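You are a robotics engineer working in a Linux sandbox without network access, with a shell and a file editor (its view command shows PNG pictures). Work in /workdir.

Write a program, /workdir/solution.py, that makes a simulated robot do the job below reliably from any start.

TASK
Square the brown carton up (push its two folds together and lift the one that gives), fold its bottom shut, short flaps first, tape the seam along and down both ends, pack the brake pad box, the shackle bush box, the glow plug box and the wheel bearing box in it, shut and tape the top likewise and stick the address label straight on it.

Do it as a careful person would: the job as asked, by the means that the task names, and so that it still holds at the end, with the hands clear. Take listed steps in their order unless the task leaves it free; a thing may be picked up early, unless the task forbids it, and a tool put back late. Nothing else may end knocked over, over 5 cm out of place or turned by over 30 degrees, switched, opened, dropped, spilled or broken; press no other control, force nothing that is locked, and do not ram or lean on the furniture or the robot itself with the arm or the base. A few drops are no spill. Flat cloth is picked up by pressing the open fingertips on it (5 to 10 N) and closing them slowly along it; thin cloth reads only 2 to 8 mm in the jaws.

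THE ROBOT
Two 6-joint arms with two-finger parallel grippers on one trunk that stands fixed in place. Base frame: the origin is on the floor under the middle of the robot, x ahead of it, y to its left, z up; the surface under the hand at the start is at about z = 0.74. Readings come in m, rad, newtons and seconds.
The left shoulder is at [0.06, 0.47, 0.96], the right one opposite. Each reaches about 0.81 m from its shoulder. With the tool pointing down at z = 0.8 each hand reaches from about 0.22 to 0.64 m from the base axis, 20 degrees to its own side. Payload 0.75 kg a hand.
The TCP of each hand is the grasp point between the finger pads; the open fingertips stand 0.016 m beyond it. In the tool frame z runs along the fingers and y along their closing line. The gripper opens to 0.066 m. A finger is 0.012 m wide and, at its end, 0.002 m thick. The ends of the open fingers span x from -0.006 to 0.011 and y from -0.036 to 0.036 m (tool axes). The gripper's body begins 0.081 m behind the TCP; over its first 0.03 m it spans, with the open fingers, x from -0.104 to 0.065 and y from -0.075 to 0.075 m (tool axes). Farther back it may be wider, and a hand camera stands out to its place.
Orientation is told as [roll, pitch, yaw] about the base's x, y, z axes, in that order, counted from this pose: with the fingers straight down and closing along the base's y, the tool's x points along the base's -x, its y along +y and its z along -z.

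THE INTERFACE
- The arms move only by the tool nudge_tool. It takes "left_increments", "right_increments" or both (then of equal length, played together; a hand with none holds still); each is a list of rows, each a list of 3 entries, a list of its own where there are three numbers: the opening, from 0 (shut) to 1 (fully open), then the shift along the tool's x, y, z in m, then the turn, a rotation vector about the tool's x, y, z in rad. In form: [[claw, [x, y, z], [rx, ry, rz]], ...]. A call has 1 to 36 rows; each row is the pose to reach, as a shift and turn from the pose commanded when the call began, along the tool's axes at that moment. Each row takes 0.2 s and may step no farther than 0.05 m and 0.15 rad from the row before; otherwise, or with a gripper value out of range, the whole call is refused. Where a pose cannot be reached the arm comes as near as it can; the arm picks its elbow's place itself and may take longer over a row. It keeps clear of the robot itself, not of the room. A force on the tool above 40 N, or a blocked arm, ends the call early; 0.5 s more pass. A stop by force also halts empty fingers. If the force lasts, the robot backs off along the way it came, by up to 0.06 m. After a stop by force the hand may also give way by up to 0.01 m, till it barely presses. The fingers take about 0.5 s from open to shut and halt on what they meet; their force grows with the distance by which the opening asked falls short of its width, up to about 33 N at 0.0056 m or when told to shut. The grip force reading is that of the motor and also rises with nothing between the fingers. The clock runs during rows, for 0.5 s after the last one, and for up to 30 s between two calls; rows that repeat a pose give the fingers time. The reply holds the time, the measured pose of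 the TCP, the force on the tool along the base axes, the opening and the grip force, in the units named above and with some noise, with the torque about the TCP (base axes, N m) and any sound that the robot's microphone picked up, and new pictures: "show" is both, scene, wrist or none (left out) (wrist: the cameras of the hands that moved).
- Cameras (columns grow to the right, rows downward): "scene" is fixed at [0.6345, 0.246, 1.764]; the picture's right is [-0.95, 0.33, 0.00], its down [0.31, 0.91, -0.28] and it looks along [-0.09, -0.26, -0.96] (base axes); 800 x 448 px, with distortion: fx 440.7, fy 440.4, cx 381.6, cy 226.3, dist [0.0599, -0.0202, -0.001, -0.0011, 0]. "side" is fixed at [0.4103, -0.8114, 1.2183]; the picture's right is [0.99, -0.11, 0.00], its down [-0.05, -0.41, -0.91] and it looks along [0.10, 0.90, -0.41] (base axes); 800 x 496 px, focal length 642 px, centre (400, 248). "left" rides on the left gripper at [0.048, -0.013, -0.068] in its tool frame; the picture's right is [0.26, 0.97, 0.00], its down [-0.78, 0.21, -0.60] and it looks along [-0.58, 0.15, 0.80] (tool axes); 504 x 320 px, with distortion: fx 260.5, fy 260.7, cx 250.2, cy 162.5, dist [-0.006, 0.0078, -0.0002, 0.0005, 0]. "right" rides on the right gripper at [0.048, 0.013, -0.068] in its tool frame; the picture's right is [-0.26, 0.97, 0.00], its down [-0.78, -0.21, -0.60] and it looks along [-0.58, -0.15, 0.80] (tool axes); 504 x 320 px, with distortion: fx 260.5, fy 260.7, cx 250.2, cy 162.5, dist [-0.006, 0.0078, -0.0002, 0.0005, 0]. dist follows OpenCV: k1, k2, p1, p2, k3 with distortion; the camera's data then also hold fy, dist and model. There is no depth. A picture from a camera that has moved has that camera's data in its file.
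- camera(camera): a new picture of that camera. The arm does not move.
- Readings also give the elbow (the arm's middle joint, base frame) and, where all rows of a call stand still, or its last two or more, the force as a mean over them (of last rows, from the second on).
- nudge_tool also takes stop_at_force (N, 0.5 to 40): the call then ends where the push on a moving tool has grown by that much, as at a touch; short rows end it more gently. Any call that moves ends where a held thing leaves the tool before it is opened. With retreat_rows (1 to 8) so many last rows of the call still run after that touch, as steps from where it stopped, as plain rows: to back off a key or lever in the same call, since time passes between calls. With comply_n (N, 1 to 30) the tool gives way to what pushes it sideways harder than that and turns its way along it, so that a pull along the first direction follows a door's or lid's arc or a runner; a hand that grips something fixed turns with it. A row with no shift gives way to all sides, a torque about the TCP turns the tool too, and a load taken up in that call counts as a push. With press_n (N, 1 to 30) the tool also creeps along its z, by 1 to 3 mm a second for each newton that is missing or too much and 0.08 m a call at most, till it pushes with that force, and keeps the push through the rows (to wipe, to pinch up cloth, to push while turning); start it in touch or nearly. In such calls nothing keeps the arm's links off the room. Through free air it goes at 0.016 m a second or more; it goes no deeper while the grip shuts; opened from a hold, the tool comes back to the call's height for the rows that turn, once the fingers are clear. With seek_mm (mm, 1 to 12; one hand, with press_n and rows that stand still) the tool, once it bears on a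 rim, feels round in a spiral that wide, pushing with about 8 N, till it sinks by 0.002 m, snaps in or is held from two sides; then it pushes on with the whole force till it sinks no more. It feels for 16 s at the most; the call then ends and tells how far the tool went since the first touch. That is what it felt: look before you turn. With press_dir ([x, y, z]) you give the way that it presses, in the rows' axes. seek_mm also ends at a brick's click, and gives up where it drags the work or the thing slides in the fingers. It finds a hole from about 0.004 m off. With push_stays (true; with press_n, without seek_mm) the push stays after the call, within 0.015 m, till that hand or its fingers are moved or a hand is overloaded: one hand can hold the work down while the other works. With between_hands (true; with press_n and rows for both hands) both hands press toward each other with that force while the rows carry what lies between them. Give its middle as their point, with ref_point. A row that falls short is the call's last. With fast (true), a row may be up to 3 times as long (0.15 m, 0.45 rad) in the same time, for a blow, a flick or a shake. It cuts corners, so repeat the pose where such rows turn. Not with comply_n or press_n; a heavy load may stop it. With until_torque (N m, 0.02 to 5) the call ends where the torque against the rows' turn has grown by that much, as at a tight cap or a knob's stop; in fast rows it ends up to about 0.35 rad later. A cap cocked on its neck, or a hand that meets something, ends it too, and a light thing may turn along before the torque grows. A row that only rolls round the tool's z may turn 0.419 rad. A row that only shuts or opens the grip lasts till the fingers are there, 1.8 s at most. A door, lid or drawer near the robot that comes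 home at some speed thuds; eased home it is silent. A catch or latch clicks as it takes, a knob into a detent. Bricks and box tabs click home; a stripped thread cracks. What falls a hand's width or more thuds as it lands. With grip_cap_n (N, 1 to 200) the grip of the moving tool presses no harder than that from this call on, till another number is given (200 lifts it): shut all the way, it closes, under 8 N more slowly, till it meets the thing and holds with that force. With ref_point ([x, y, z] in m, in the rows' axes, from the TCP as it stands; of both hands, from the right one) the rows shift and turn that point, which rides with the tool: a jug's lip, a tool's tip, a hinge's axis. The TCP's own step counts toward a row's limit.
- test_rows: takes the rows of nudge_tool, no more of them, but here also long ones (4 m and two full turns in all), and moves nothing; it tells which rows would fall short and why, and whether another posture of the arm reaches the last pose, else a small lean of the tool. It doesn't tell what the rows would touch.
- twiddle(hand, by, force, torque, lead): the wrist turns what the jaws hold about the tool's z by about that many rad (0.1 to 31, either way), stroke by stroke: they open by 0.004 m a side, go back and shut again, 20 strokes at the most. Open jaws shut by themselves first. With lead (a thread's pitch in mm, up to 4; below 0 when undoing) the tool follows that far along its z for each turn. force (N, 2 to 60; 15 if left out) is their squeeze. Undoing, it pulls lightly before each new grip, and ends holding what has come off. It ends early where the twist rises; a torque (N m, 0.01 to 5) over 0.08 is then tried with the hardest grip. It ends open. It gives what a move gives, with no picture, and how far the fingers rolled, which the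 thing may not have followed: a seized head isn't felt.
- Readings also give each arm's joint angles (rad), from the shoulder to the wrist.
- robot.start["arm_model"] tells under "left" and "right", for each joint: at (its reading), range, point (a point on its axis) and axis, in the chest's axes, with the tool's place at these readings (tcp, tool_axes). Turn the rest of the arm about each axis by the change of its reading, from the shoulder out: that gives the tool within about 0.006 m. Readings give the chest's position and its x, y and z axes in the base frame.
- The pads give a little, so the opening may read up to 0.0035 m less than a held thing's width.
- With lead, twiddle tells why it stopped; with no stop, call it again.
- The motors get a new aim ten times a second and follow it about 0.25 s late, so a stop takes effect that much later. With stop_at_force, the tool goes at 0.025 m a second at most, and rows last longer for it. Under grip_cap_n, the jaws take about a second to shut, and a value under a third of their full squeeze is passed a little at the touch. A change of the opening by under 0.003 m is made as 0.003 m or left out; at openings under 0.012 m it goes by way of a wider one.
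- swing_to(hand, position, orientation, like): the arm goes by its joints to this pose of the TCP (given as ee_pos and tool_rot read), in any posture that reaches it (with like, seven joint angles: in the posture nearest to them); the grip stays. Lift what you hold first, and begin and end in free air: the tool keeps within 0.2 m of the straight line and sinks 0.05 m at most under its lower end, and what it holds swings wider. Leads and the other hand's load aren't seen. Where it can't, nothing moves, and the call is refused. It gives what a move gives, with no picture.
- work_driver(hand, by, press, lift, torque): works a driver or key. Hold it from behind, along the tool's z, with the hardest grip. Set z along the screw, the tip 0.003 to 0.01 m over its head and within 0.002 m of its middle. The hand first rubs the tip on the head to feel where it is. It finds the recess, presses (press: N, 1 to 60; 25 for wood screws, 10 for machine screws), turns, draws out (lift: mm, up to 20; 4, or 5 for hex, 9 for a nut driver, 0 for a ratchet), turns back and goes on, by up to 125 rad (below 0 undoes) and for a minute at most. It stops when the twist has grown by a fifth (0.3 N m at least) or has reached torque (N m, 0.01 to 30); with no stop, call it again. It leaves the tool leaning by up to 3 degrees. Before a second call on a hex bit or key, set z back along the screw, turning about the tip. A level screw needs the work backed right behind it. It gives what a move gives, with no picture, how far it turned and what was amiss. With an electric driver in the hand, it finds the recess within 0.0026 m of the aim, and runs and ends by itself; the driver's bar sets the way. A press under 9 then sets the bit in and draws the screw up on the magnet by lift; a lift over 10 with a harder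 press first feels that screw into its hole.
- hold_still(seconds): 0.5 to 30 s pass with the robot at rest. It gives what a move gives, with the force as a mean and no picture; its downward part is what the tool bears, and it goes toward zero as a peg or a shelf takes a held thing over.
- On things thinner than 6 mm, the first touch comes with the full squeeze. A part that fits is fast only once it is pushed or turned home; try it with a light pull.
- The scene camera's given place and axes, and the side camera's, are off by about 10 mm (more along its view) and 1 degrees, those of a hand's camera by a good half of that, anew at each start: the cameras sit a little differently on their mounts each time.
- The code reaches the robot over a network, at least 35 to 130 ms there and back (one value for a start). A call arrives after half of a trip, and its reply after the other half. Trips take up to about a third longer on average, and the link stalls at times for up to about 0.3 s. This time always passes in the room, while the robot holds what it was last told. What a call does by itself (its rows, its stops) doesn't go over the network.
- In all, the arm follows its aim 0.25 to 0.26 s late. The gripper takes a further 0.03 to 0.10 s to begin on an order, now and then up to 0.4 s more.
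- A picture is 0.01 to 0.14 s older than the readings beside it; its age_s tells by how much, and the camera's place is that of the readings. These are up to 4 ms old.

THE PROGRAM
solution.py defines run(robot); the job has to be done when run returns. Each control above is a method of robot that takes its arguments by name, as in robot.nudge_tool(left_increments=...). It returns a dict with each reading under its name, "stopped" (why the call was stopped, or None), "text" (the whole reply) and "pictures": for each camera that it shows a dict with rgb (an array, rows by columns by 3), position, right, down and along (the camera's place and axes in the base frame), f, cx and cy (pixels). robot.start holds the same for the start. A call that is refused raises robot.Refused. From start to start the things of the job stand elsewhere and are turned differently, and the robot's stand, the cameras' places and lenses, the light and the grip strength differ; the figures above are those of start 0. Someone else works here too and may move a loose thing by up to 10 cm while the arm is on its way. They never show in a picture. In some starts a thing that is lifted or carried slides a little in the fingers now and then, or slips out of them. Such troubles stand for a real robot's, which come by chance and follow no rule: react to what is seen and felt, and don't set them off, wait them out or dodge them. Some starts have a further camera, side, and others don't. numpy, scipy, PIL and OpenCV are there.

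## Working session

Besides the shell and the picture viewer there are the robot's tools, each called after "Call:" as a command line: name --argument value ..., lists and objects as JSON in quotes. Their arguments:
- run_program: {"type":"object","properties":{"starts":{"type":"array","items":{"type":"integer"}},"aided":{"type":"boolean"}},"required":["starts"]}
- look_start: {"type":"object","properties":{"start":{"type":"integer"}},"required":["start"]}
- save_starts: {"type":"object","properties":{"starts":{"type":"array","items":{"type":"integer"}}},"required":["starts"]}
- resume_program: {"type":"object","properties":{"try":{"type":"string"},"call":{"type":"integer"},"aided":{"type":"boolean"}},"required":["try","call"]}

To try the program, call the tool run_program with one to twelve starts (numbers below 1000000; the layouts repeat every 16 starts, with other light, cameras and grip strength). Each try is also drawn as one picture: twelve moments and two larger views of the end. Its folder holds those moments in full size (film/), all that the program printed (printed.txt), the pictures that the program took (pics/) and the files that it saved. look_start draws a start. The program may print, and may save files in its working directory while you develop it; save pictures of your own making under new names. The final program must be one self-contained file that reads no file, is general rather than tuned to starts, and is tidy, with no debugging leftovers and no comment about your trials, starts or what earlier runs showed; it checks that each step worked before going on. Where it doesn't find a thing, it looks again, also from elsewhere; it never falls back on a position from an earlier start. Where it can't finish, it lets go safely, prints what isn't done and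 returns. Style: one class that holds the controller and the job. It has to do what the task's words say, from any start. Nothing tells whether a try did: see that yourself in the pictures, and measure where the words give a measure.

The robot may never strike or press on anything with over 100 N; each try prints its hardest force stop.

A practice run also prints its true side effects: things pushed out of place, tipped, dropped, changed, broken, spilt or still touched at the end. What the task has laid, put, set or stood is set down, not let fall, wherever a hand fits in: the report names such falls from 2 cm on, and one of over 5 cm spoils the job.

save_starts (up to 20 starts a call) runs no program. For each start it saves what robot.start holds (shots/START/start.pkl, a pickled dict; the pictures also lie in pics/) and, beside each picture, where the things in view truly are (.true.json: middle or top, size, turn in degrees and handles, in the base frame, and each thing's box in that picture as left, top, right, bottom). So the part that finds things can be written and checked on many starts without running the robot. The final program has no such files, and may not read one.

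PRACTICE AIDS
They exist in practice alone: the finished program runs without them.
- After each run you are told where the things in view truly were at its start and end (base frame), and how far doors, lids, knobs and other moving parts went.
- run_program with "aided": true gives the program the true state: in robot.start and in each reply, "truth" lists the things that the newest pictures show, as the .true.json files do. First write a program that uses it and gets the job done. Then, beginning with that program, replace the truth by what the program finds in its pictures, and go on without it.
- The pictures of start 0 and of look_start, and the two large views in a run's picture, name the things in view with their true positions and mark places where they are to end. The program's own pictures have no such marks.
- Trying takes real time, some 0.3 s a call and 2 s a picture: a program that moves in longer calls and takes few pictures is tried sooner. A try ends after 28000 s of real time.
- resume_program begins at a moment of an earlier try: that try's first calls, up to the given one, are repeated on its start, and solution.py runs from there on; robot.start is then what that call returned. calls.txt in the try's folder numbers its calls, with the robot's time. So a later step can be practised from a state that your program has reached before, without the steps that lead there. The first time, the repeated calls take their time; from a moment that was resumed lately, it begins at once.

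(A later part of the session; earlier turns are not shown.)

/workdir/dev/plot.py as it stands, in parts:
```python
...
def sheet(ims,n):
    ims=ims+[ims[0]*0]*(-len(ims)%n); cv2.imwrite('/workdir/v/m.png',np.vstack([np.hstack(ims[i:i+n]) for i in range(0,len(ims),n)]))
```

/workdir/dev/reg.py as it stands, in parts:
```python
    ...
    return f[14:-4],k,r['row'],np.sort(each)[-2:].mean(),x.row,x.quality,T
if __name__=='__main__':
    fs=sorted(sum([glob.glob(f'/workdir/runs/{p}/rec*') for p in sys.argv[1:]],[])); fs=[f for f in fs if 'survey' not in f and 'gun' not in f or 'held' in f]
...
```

View /workdir/v/m.png

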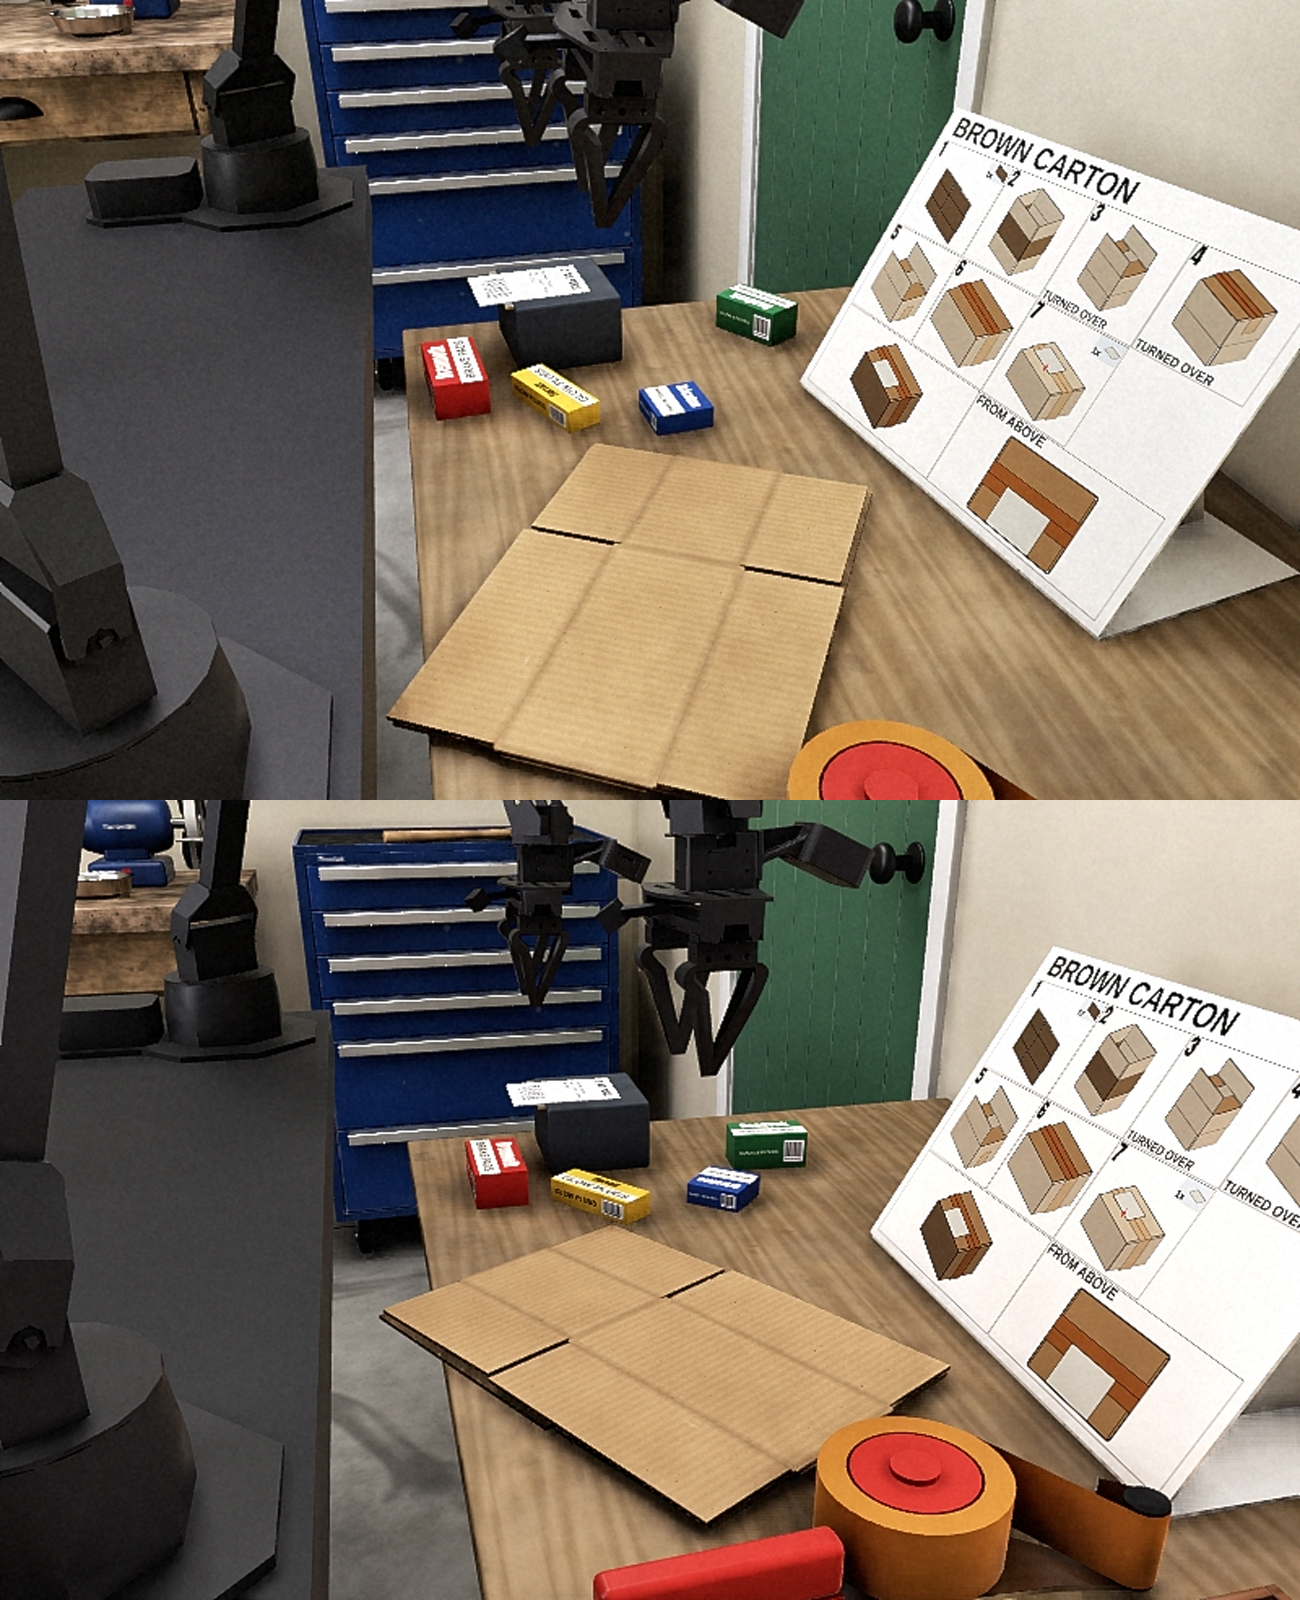

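```bash
cd /workdir; sed -n '1,12p' runs/135_start128/calls.txt; ls runs/135_start128/pics | grep png | tr '\n' ' ' | sed 's/\.png//g'; echo; grep -n camera runs/135_start128/calls.txt | wc -l;  tail -5 runs/135_start128/calls.txt; ls runs/135_start128/film
```

```text
1 0.8 s swing_to
2 1.6 s swing_to
3 7.3 s nudge_tool
4 7.4 s camera
5 7.5 s camera
6 10.1 s nudge_tool
7 10.1 s camera
8 10.2 s camera
9 15.4 s nudge_tool
10 15.4 s camera
11 15.5 s camera
12 18.1 s nudge_tool
000_left 000_right 000_scene 000_side 005_left 006_right 008_left 009_right 012_left 013_right 015_left 016_right 018_left 020_right 024_left 025_right 028_left 029_right 033_left 034_right 037_left 038_right 040_left 041_right 045_left 046_right 049_left 050_right 051_scene 053_left 054_right 055_scene 059_left 060_right 061_scene 088_left 089_right 090_scene 093_right 094_scene 102_left 103_right 104_scene 107_left 108_right 109_scene 116_left 117_right 118_scene 141_left 142_right 143_scene 146_right 147_scene 155_left 156_right 157_scene 160_left 161_right 162_scene 169_left 170_right 171_scene 173_left 174_right 175_scene 177_right 178_scene 188_left 190_left 229_left 230_right 231_scene 233_left 234_right 235_scene 237_left 238_right 239_scene 242_left 243_right 244_scene 260_left 261_right 262_scene 265_left 266_right 267_scene 273_left 274_right 275_scene 277_right 278_scene 283_left 284_right 285_scene 288_left 302_right 313_left 314_right 315_scene 318_left 333_right 344_left 345_right 346_scene 349_left 364_right 374_left 375_right 376_scene 379_left 393_right 403_left 404_right 405_scene 408_right 409_scene 415_left 416_right 417_scene 419_right 420_scene 429_right 430_scene 440_left 441_right 442_scene 445_left 446_right 447_scene 453_left 454_right 455_scene 457_left 458_right 459_scene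 461_right 462_scene 471_left 473_left 509_left 510_right 511_scene 513_left 514_right 515_scene 517_left 518_right 519_scene 521_left 522_right 523_scene 525_left 526_scene 532_scene 544_left 545_right 546_scene 
155
503 1061.2 s nudge_tool
504 1067.2 s nudge_tool
505 1067.3 s camera
506 1067.4 s camera
507 1067.4 s camera
00_0s.png
01_93s.png
02_205s.png
03_310s.png
04_458s.png
05_540s.png
06_742s.png
07_830s.png
08_861s.png
09_991s.png
10_1006s.png
11_1067s.png
```

```bash
cd /workdir; ls runs | tail -20; ls runs/135_start128/ ; ls runs/135_start128/pics | wc -l; wc -l solution.py
```

```text
130_start92
130_start93
130_start94
130_start95
130_start98
131_start93
132_start93
133_start93
134_start109
134_start111
134_start112
134_start113
134_start117
134_start119
135_start128
135_start129
135_start130
135_start131
135_start132
135_start133
calls.txt
film
film.png
pics
printed.txt
solution.py
318
1803 solution.py
```

```bash
cd /workdir; ls runs/135_start128/pics | grep png | tr '\n' ' '; echo; ls runs/135_start128/film; cat runs/135_start128/printed.txt; sed -n 1,400p solution.py
```

```text
000_left.png 000_right.png 000_scene.png 000_side.png 005_left.png 006_right.png 008_left.png 009_right.png 012_left.png 013_right.png 015_left.png 016_right.png 018_left.png 020_right.png 024_left.png 025_right.png 028_left.png 029_right.png 033_left.png 034_right.png 037_left.png 038_right.png 040_left.png 041_right.png 045_left.png 046_right.png 049_left.png 050_right.png 051_scene.png 053_left.png 054_right.png 055_scene.png 059_left.png 060_right.png 061_scene.png 088_left.png 089_right.png 090_scene.png 093_right.png 094_scene.png 102_left.png 103_right.png 104_scene.png 107_left.png 108_right.png 109_scene.png 116_left.png 117_right.png 118_scene.png 141_left.png 142_right.png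 143_scene.png 146_right.png 147_scene.png 155_left.png 156_right.png 157_scene.png 160_left.png 161_right.png 162_scene.png 169_left.png 170_right.png 171_scene.png 173_left.png 174_right.png 175_scene.png 177_right.png 178_scene.png 188_left.png 190_left.png 229_left.png 230_right.png 231_scene.png 233_left.png 234_right.png 235_scene.png 237_left.png 238_right.png 239_scene.png 242_left.png 243_right.png 244_scene.png 260_left.png 261_right.png 262_scene.png 265_left.png 266_right.png 267_scene.png 273_left.png 274_right.png 275_scene.png 277_right.png 278_scene.png 283_left.png 284_right.png 285_scene.png 288_left.png 302_right.png 313_left.png 314_right.png 315_scene.png 318_left.png 333_right.png 344_left.png 345_right.png 346_scene.png 349_left.png 364_right.png 374_left.png 375_right.png 376_scene.png 379_left.png 393_right.png 403_left.png 404_right.png 405_scene.png 408_right.png 409_scene.png 415_left.png 416_right.png 417_scene.png 419_right.png 420_scene.png 429_right.png 430_scene.png 440_left.png 441_right.png 442_scene.png 445_left.png 446_right.png 447_scene.png 453_left.png 454_right.png 455_scene.png 457_left.png 458_right.png 459_scene.png 461_right.png 462_scene.png 471_left.png 473_left.png 509_left.png 510_right.png 511_scene.png 513_left.png 514_right.png 515_scene.png 517_left.png 518_right.png 519_scene.png 521_left.png 522_right.png 523_scene.png 525_left.png 526_scene.png 532_scene.png 544_left.png 545_right.png 546_scene.png 
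00_0s.png
01_93s.png
02_205s.png
03_310s.png
04_458s.png
05_540s.png
06_742s.png
07_830s.png
08_861s.png
09_991s.png
10_1006s.png
11_1067s.png
The carton is packed, taped and labelled.
"""Squares a flat carton up, tapes its bottom, packs four boxes in it, tapes its top and labels it."""
from contextlib import suppress
from functools import partial
from itertools import islice, product
from types import SimpleNamespace

import cv2
import numpy as np
from scipy.sparse import coo_matrix
from scipy.sparse.csgraph import connected_components
from scipy.spatial.transform import Rotation

X, Y, Z = np.eye(3)
ZERO = np.zeros(3)
rad = np.radians

# ---- The robot
HANDS = ("left", "right")
CAMERAS = ("left", "right", "scene")
SIDE = {"left": 1, "right": -1}
DOWN = np.diag([-1.0, 1.0, -1.0])
LINK_TO_TOOL = np.array([[0.0, 0, 1], [0, 1, 0], [-1, 0, 0]])
SHOULDER = {h: np.array([0.06, 0.47 * SIDE[h], 0.96]) for h in HANDS}
JOINT_SIGN = {"left": np.array([-1.0, 1, 1, -1, 1, -1]), "right": np.ones(6)}
JOINT_LOW = np.array([-3.054, -1.815, 0.035, -3.054, -1.833, -3.054])
JOINT_HIGH = np.array([3.054, 1.222, 3.107, 3.054, 2.199, 3.054])
UPPER_ARM, FOREARM, HAND_LENGTH = np.array([0.06, 0, 0.3]), 0.3, 0.1997
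OPENING = 0.066
TIP = np.array([0.00475, 0, 0.016])  # middle of the fingers' ends, tool axes
NAIL = np.array([0.0095, 0, 0.016])  # their edge on the camera's side
EYE, GAZE = np.array([0.048, 0, -0.068]), np.array([-0.5, 0, 0.866])  # a hand's camera, and where it sees best
# How the soft joints yield: to the links' weight, to their own friction, and to a load.
LINK_WEIGHT = 9.81 * np.array([0.9, 0.6, 0.9])
SAG = np.array([0, 2.1, 2.3, 15, 8, 0]) * 1e-3
FRICTION = np.array([4.3, 2.5, 9.0, 4, 3.3, 7]) * 1e-3
LOAD_FRICTION = np.array([0, 1.2, 0.1, 0, 0, 0]) * 1e-3
STIFFNESS = np.array([75.0, 250, 220, 50, 110, 15])
SHOULDER_TORQUE = 9.0  # about the upright axis; with more the arm counts as blocked
# Joint poses that show the table from many sides while they exercise every joint.
SURVEY = {
    "left": [[0.3, 0.6, 1.0, 0.4, 1.9, -1.9], [-0.1, -0.2, 1.7, 0.5, 1.1, -1.9], [0.4, 0.4, 1.2, 0.0, 1.6, -0.8],
             [1.0, 0.0, 2.0, -0.6, 0.8, -0.8], [1.4, -0.4, 2.1, -0.7, 1.5, -0.7], [-0.6, -0.3, 2.3, 0.8, 1.8, 0.5],
             [0.4, 0.2, 1.9, 1.1, 1.0, 0.4], [0.7, 0.4, 0.9, 0.0, 1.5, 1.0], [0.5, 0.5, 1.2, 0.3, 1.7, 1.2],
             [0.4, 0.0, 1.7, 0.9, 0.9, 1.4]],
    "right": [[0.8, -0.1, 2.0, 0.9, 0.5, 1.9], [0.5, 0.4, 1.3, 0.6, 0.9, 1.9], [1.0, -0.1, 1.8, 0.0, 1.2, 1.0],
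              [1.3, -0.2, 1.9, -0.4, 1.1, 1.0], [0.9, 0.5, 1.2, -0.8, 1.3, 0.7], [0.5, 0.7, 0.7, 0.6, 1.9, -0.2],
              [-0.4, -0.4, 2.3, 1.0, 1.5, 0.4], [0.6, 0.4, 1.1, -0.2, 1.5, -1.6], [0.4, -0.7, 2.3, 0.0, 0.5, -1.1],
              [0.2, -0.1, 1.7, 0.0, 1.6, 0.2]],
}
# Expected errors of a camera: six joint offsets, the shift of the arm's foot, the shift and the turn of the mount.
WRIST_PRIOR = [0.02, 0.01, 0.01, 0.04, 0.04, 0.04] + [0.006, 0.006, 0.003] + [0.006] * 6
FIXED_PRIOR = [1.0] * 6 + [0.012] * 3 + [1.0] * 3 + [0.02] * 3
TOOL_PRIOR, JOINT_NOISE = 0.003, 0.001  # of the tool's place, and of a joint's reading

# ---- The things
TABLE = 0.74
LONG, SHORT, HEIGHT, FLAP = 0.223, 0.153, 0.101, 0.075  # the carton, between the middles of its walls
FLOOR, RIM, UPTURNED = 0.748, 0.845, 0.9165  # heights in the upright carton, and of the rim of the upturned one
BOXES = {"brake pad box": (0.1, 0.052, 0.038), "shackle bush box": (0.08, 0.044, 0.04),
         "glow plug box": (0.1, 0.036, 0.024), "wheel bearing box": (0.056, 0.056, 0.022)}
BOX_COLOURS = dict(zip(BOXES, ("red", "green", "yellow", "blue")))
# A colour meets all of its rows: a * log(red / green) + b * log(blue / green) + c * log(green) > d.
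COLOURS = {"red": [(1, 0, 0, 0.55), (1, 1, 0, 0.3)], "green": [(-1, 0, 0, 0.17), (0, -1, 0, 0.17)],
           "yellow": [(-1, 0, 0, -0.25), (1, 0, 0, -0.1), (-1, -1, 0, 0.38)], "blue": [(-1, 1, 0, 0.4), (0, 1, 0, 0.2)],
           "orange": [(1, 0, 0, 0.17), (0, -1, 0, 0.6), (0, 0, 1, 4)], "white": [(0, 1, 0, -0.17), (0, 0, 1, 5.1)],
           "dark": [(0, 0, -1, -4.5), (0, 1, 0, -0.15), (-1, 0, 0, -0.15)]}
ROLL, ROLLER = np.array([0.126, 0.026, 0]), np.array([0.235, -0.033, 0])  # of the tape gun, from its handle's middle
PLATE = np.array([[0.232, -0.038], [0.175, -0.027], [0.054, -0.014], [0.054, 0.041], [0.16, 0.042], [0.24, -0.031]])
SEAT = np.array([-0.012, -0.029, rad(51), 0])  # how the gun sits in the hand, give or take
LABEL, FEEDER = (0.114, 0.076), (0.118, 0.12, 0.075)
# The boxes go in a heap in the middle, clear of the short flaps' swing: how far along, and how high over the floor.
SLOTS = {"brake pad box": (-0.027, 0), "shackle bush box": (0.031, 0),
         "glow plug box": (0.002, 0.04), "wheel bearing box": (0.002, 0.064)}
SPOT, SKEW = np.array([0.385, -0.135, TABLE]), rad(-15)  # where and how turned both hands reach all of the carton


# ---- Geometry

def unit(v):
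    return np.asarray(v, float) / np.linalg.norm(v)


def spin(vector):
    return Rotation.from_rotvec(vector).as_matrix()


def rotvec(R):
    return Rotation.from_matrix(R).as_rotvec()


def rot_x(a):
    return np.array([[1, 0, 0], [0, np.cos(a), -np.sin(a)], [0, np.sin(a), np.cos(a)]])


def rot_y(a):
    return np.array([[np.cos(a), 0, np.sin(a)], [0, 1, 0], [-np.sin(a), 0, np.cos(a)]])


def rot_z(a):
    return np.array([[np.cos(a), -np.sin(a), 0], [np.sin(a), np.cos(a), 0], [0, 0, 1]])


def wrap(angle, period=np.pi):
    return (angle + period / 2) % period - period / 2


def at_height(point, z):
    return np.array([point[0], point[1], z])


def slant(direction, degrees):
    """The upright tipped toward a level direction."""
    return Z * np.cos(rad(degrees)) + np.asarray(direction) * np.sin(rad(degrees))


def tool(back, camera):
    """Tool axes from the way back along the fingers and the side that the hand's camera is on."""
    z = -unit(back)
    x = unit(camera - z * (camera @ z))
    return np.column_stack([x, np.cross(z, x), z])


def goal(point, R, grip=None, force=ZERO, by=ZERO):
    """A waypoint that brings the tool's point `by` to `point`, pushing with `force`."""
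    return SimpleNamespace(p=np.asarray(point, float) - R @ by, R=R, grip=grip, force=np.asarray(force, float))


def watching(point, out, lean, distance):
    """A waypoint from which a hand's camera, standing off toward `out`, looks at a point."""
    return goal(point, tool(slant(out, lean), out), 1.0, by=EYE + distance * GAZE)


def shifted(w, shift, grip=None, force=ZERO):
    return goal(w.p + shift, w.R, w.grip if grip is None else grip, force)


def blend(a, b, t):
    return goal(a.p + (b.p - a.p) * t, spin(rotvec(b.R @ a.R.T) * t) @ a.R, b.grip, a.force + (b.force - a.force) * t)


def steps(a, b, step, turn):
    """How many rows it takes from waypoint a to waypoint b."""
    spans = (np.linalg.norm(b.p - a.p) / step, np.linalg.norm(rotvec(b.R @ a.R.T)) / turn,
             np.linalg.norm(b.force - a.force) / 4)
    return max(1, int(np.ceil(max(spans) - 1e-6)))


# ---- The arms' kinematics

def chain(hand, q):
    """Elbow, wrist, TCP and tool axes at these joint angles."""
    a = q * JOINT_SIGN[hand]
    R = rot_z(a[0]) @ rot_y(a[1])
    elbow = SHOULDER[hand] + R @ UPPER_ARM
    R = R @ rot_y(a[2] - np.pi / 2)
    wrist = elbow + FOREARM * R[:, 0]
    R = R @ rot_x(a[3]) @ rot_y(a[4]) @ rot_x(a[5]) @ LINK_TO_TOOL
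    return elbow, wrist, wrist + HAND_LENGTH * R[:, 2], R


def forward(hand, q):
    return chain(hand, q)[2:]


def postures(hand, p, R):
    """The joint angles that give this pose, for both bends of the wrist; none if it is too far."""
    w = p - HAND_LENGTH * R[:, 2] - SHOULDER[hand]
    reach, upper, crank = np.linalg.norm(w), np.linalg.norm(UPPER_ARM), np.arctan2(UPPER_ARM[0], UPPER_ARM[2])
    if not 0.05 < reach < upper + FOREARM - 1e-4:
        return []
    a0 = np.arctan2(w[1], w[0])
    a1 = np.arccos(w[2] / reach) - np.arccos((upper ** 2 + reach ** 2 - FOREARM ** 2) / (2 * upper * reach)) - crank
    a2 = np.pi - np.arccos((upper ** 2 + FOREARM ** 2 - reach ** 2) / (2 * upper * FOREARM)) + crank
    M = (rot_z(a0) @ rot_y(a1 + a2 - np.pi / 2)).T @ R @ LINK_TO_TOOL.T
    return [JOINT_SIGN[hand] * [a0, a1, a2, np.arctan2(s * M[1, 0], -s * M[2, 0]),
                                s * np.arccos(np.clip(M[0, 0], -1, 1)), np.arctan2(s * M[0, 1], s * M[0, 2])]
            for s in (1, -1)]


def nearest_posture(hand, p, R, near):
    return min(postures(hand, p, R), key=lambda q: np.abs(q - near).sum(), default=None)


def ease(q):
    """How far a posture is from the joints' limits and from a stretched elbow (rad)."""
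    return min((q - JOINT_LOW).min(), (JOINT_HIGH - q).min(), q[2] - 0.4)


def best_posture(hand, way, offsets):
    """The posture to begin a way in, and the least ease that it leaves along the way."""
    dense = [blend(a, b, t) for a, b in zip(way, way[1:]) for t in np.linspace(0, 1, steps(a, b, 0.03, 0.12) + 1)[1:]]
    best = None, -9
    for first in postures(hand, way[0].p, way[0].R):
        q, least = first, min(ease(first - offsets), 0.3 + 0.01 * np.sign(first[4]))
        for w in dense:
            last, q = q, nearest_posture(hand, w.p, w.R, q)
            if q is None:
                return None, -9
            least = min(least, ease(q - offsets), 0.9 - np.abs(q - last).max())
        if least > best[1]:
            best = first, least
    return best


def route(hand, start, end, count):
    """Postures from start to end: straight in the joints, but arched where the hand would sink on the way."""
    shares, points = np.linspace(0, 1, count + 1)[:, None], hand_points(OPENING)
    for arch in np.arange(0, 0.4, 0.04):
        way = start + shares * (end - start) - arch * np.sin(np.pi * shares) * np.eye(6)[1]
        lows = [p[2] + (points @ R[2]).min() for p, R in map(partial(forward, hand), way)]
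        if min(lows) > min(lows[0], lows[-1]) - 0.004:
            break
    return way


def yielding(hand, q, direction, force, moment):
    """How far the command has to lead the joints for them to stand at q, having come from `direction`."""
    def state(angles):
        elbow, wrist, p, R = chain(hand, angles)
        return LINK_WEIGHT @ [elbow[2], wrist[2], wrist[2] + 0.07 * R[2, 2]], p, R

    energy, p, R = state(q)
    weight, load = np.zeros(6), np.zeros(6)
    for j in range(6):
        e, pj, Rj = state(q + 1e-5 * np.eye(6)[j])
        D = Rj @ R.T
        weight[j] = (e - energy) / 1e-5
        load[j] = (force @ (pj - p) + moment @ [D[2, 1], D[0, 2], D[1, 0]]) / 1e-5
    return SAG * weight + direction * (FRICTION + LOAD_FRICTION * np.abs(weight)) + load / STIFFNESS


# ---- Shapes

def block(centre, axes, size):
    return SimpleNamespace(centre=np.asarray(centre, float), axes=axes, size=np.asarray(size, float))


def grid(*spans):
    """Points that fill a box, each span given as (from, to, count)."""
    return np.stack(np.meshgrid(*[np.linspace(*span) for span in spans]), -1).reshape(-1, 3)


def hand_points(width):
    """Points on the fingers and the body of a hand whose jaws stand `width` apart, in tool axes."""
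    fingers = [[x, side * y, TIP[2] - depth]
               for side in (1, -1) for depth in (0, 0.007, 0.014, 0.022, 0.03, 0.04, 0.05, 0.065, 0.08)
               for x in (-0.4 * depth, 0, NAIL[0] + 0.12 * depth) for y in (width / 2, width / 2 + 0.002 + 0.42 * depth)]
    return np.vstack([fingers, grid((-0.027, 0.027, 3), (-0.078, 0.078, 9), (-0.102, -0.078, 2)),
                      grid((0.04, 0.066, 2), (-0.022, 0.022, 3), (-0.095, -0.068, 2)),
                      grid((-0.122, -0.04, 5), (-0.022, 0.022, 3), (-0.14, -0.088, 4)),
                      grid((-0.035, 0.035, 3), (-0.035, 0.035, 3), (-0.23, -0.12, 7))])


def clearance(points, blocks):
    """The least distance of points from blocks; below zero where they are inside."""
    least = 1.0
    for b in blocks:
        out = np.abs((points - b.centre) @ b.axes) - b.size / 2
        least = min(least, (np.linalg.norm(np.maximum(out, 0), axis=1) + np.minimum(out.max(1), 0)).min())
    return least


def hand_clearance(way, blocks):
    """How far a hand keeps from blocks along a way, with the openings that the way gives."""
    poses = [blend(a, b, t) for a, b in zip(way, way[1:]) for t in np.linspace(0, 1, steps(a, b, 0.02, 0.2) + 1)]
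    return clearance(np.vstack([w.p + hand_points(OPENING * w.grip) @ w.R.T for w in poses]), blocks)


def footprint(centre, yaw, length, width):
    """Points low over the table that fill an oblong."""
    points = grid((-length / 2, length / 2, 15), (-width / 2, width / 2, 15), (0.01, 0.01, 1))
    return at_height(centre, TABLE) + points @ rot_z(yaw).T


def gun_blocks(gun):
    axes, foot = rot_z(gun.yaw), at_height(gun.centre, TABLE)
    return [block(foot + axes @ middle, axes @ rot_z(rad(turn)), size) for middle, turn, size in (
        ([0.004, 0, 0], 0, [0.128, 0.024, 0.09]), ([0.16, -0.025, 0], 0, [0.18, 0.045, 0.12]),
        *[([0.126, 0.026, 0], turn, [0.106, 0.044, 0.12]) for turn in (0, 45, 90, 135)])]


def open_carton_blocks(carton):
    """The room that the upright carton takes with its long flaps spread."""
    axes = rot_z(carton.yaw)
    flaps = [block(at_height(carton.centre, RIM) + side * SHORT / 2 * axes[:, 1] + FLAP / 2 * slant(side * axes[:, 1], 60),
                   axes @ rot_x(-side * rad(60)), [LONG, 0.02, FLAP]) for side in (1, -1)]
    return flaps + [block(at_height(carton.centre, TABLE + 0.09), axes, [LONG + 0.006, SHORT + 0.006, 0.18])]

# ---- Calibration from pictures

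def tool_pose(hand, q, errors):
    """Where a tool truly is at these readings of its joints."""
    p, R = forward(hand, q + errors[:6])
    return p + errors[6:9], R


def camera_pose(view, errors):
    """Where a camera truly was, given the errors of its arm and of its mount."""
    if view.name not in HANDS:
        return view.position + errors[6:9], spin(errors[12:]) @ view.axes
    p, R = tool_pose(view.name, view.joints, errors)
    return p + R @ (view.mount[0] + errors[9:12]), R @ spin(errors[12:]) @ view.mount[1]


def sensitivity(pose, errors):
    """How a pose shifts and turns with each of the errors."""
    p, R = pose(errors)
    return np.array([np.r_[on - p, rotvec(axes @ R.T)] for on, axes in map(pose, errors + 1e-5 * np.eye(15))]).T / 1e-5


def rays(points, axes):
    d = np.c_[points, np.ones(len(points))] @ np.swapaxes(axes, -1, -2)
    return d / np.linalg.norm(d, axis=1, keepdims=True)


def features(view, mask):
    grey = cv2.createCLAHE(2, (4, 4)).apply(cv2.cvtColor(view.rgb, cv2.COLOR_RGB2GRAY))
    keys, words = cv2.SIFT_create(1500, 4, 0.02, enable_precise_upscale=True).detectAndCompute(grey, mask)
    if len(keys) < 2:
        return np.zeros((2, 2)), np.zeros((2, 128), np.float32)
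    points = (np.array([k.pt for k in keys]) - view.K[:2, 2]) / np.diag(view.K)[:2]
    return points, np.sqrt(words / np.maximum(words.sum(1, keepdims=True), 1))


def match(one, other, seen, known):
    """Index pairs of the features that two views share."""
    likeness = seen[1] @ known[1].T
    a, b = np.arange(len(likeness)), likeness.argmax(1)
    best, good = likeness[a, b], likeness.argmax(0)[b] == a
    likeness[a, b] = 0
    good &= 1 - best < 0.64 * (1 - likeness.max(1))
    skew = np.cross(rays(seen[0], one.axes), rays(known[0][b], other.axes)) @ unit(one.position - other.position)
    pairs = np.c_[a, b][good & (np.abs(skew) < 0.2)]
    if len(pairs) >= 12:
        _, kept = cv2.findEssentialMat(seen[0][pairs[:, 0]], known[0][pairs[:, 1]], np.eye(3), cv2.RANSAC, 0.999, 0.005)
        if kept is not None and kept.sum() >= 12:
            return pairs[kept[:, 0] > 0]
    return pairs[:0]


def tracks(views, masks):
    """Sightings (view, landmark, image point) of the landmarks that three or more views share."""
    found = [features(v, masks.get(v.name)) for v in views]
    first = np.cumsum([0] + [len(f[0]) for f in found])
    links = np.vstack([match(views[i], views[j], found[i], found[j]) + first[[i, j]]
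                       for i in range(len(views)) for j in range(i)])
    graph = coo_matrix((np.ones(len(links)), links.T), shape=(first[-1], first[-1]))
    mark = connected_components(graph, directed=False)[1]
    view = np.repeat(np.arange(len(views)), np.diff(first))
    count = np.bincount(mark)
    keep = ((count >= 3) & (count == np.bincount(np.unique(np.c_[mark, view], axis=0)[:, 0])))[mark]
    return view[keep], np.unique(mark[keep], return_inverse=True)[1], np.vstack([f[0] for f in found])[keep]


def adjust(views, view, mark, seen):
    """Bundle adjustment: the errors of every camera, and what is left of each sighting's miss (px)."""
    def per_mark(values):
        total = np.zeros((mark.max() + 1,) + values.shape[1:])
        np.add.at(total, mark, values)
        return total

    prior = np.diag(np.array(2 * WRIST_PRIOR + FIXED_PRIOR + 6 * len(views) * [JOINT_NOISE]) ** -2)
    for k, hand in enumerate(HANDS):
        q = next(v.joints for v in views if v.name == hand)
        J = sensitivity(partial(tool_pose, hand, q), np.zeros(15))[:3] / TOOL_PRIOR
        prior[15 * k:15 * k + 15, 15 * k:15 * k + 15] += J.T @ J
    unknown = np.zeros(len(prior))
    share = np.array([np.eye(15, len(prior), 15 * CAMERAS.index(v.name)) + np.eye(15, 6) @ np.eye(6, len(prior), 45 + 6 * i)
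                      for i, v in enumerate(views)])
    focal = np.array([v.K[0, 0] for v in views])[view]
    ray = np.vstack([rays(seen[view == i], v.axes) for i, v in enumerate(views)])
    across = np.eye(3) - ray[:, :, None] * ray[:, None]
    origin = np.array([v.position for v in views])[view, :, None]
    marks = np.linalg.solve(per_mark(across) + 1e-6 * np.eye(3), per_mark(across @ origin))[..., 0]
    for slack in np.repeat([30, 15, 8, 4, 2, 1, 1, 1], 3):
        P, R = map(np.array, zip(*map(camera_pose, views, share @ unknown)))
        effect = np.array([sensitivity(partial(camera_pose, v), e) for v, e in zip(views, share @ unknown)]) @ share
        offset = marks[mark] - P[view]
        local = np.einsum("nji,nj->ni", R[view], offset)
        depth = np.maximum(local[:, 2:], 0.05)
        miss = (local[:, :2] / depth - seen) * focal[:, None]
        size = np.linalg.norm(miss, axis=1)
        weight = 2 * (local[:, 2] > 0.05) / np.hypot(1, size / slack)
        slope = np.concatenate([np.tile(np.eye(2), (len(view), 1, 1)), -(local[:, :2] / depth)[..., None]], 2)
        by_mark = slope @ R[view].transpose(0, 2, 1) * (weight * focal / depth[:, 0])[:, None, None]
        by_error = np.concatenate([-by_mark, np.cross(by_mark, offset[:, None])], 2) @ effect[view]
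        miss, back = (miss * weight[:, None])[..., None], by_mark.transpose(0, 2, 1)
        height = marks[:, 2:, None] - TABLE  # landmarks near the table's top are drawn onto it
        level = (slack == 1) * (np.abs(height) < 0.006) / (0.003 ** 2 + 2 * height ** 2) * np.outer(Z, Z)
        inverse = np.linalg.inv(per_mark(back @ by_mark) + level + 100 * np.eye(3))
        mixed, pull = per_mark(back @ by_error), per_mark(back @ miss) + level[..., 2:] * height
        J, W = by_error.reshape(-1, len(prior)), mixed.reshape(-1, len(prior))
        change = np.linalg.solve(J.T @ J + prior - W.T @ (inverse @ mixed).reshape(W.shape),
                                 W.T @ (inverse @ pull).ravel() - J.T @ miss.ravel() - prior @ unknown)
        unknown += change
        marks -= (inverse @ (pull + (mixed @ change)[..., None]))[..., 0]
    return dict(zip(CAMERAS, unknown[:45].reshape(3, 15))), size


# ---- Fitting models to pictures
```

```bash
cd /workdir; cat > dev/sheet.py <<'EOF'
"""python3 dev/sheet.py RUN_FOLDER... : contact sheet of tape and label checks"""
import sys, os, glob, json, re
import numpy as np, cv2
def seq(folder):
    fs = sorted(glob.glob(folder + '/pics/*.png'), key=lambda f: (int(os.path.basename(f).split('_')[0]), f))
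    return [(int(os.path.basename(f).split('_')[0]), os.path.basename(f).split('_')[1][:-4], f) for f in fs]
def groups(folder):
    s = seq(folder); out = []
    for i in range(1, len(s) - 3):
        # a lone left picture, a long gap, then a triple
        if s[i-1][1] == 'left' and s[i][1] == 'left' and s[i][0] - s[i-1][0] > 22 and s[i+1][1] == 'right' and s[i+2][1] == 'scene':
            out.append(s[i:i+9])
    return out, s[-3:]
def tile(f, w=400, h=254):
    im = cv2.imread(f)
    if 'scene' in f:
        im = im[60:380, 190:694]
    im = cv2.resize(im, (w, h), interpolation=cv2.INTER_AREA)
    cv2.putText(im, os.path.basename(f)[:-4], (4, 14), 0, 0.45, (0, 0, 255), 1)
    return im
if __name__ == '__main__':
    for folder in sys.argv[1:]:
        g, last = groups(folder)
        rows = []
        for grp in g:
            t = [tile(f) for _, c, f in grp if c != 'scene'][:6]
            t += [np.zeros_like(t[0])] * (6 - len(t))
            rows += [np.hstack(t[:3]), np.hstack(t[3:])]
        rows.append(np.hstack([tile(f) for _, c, f in last]))
        name = '/tmp/sheet_' + os.path.basename(folder.rstrip('/')) + '.jpg'
        cv2.imwrite(name, np.vstack(rows), [1, 88]); print(name, [[a for a, _, _ in grp][0] for grp in g])
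EOF
python3 dev/sheet.py runs/135_start*
```

```text
/tmp/sheet_135_start128.jpg [229, 509]
/tmp/sheet_135_start129.jpg [233, 512]
/tmp/sheet_135_start130.jpg [236, 585]
/tmp/sheet_135_start131.jpg [237, 515]
/tmp/sheet_135_start132.jpg [232, 495]
/tmp/sheet_135_start133.jpg [232, 513]
```

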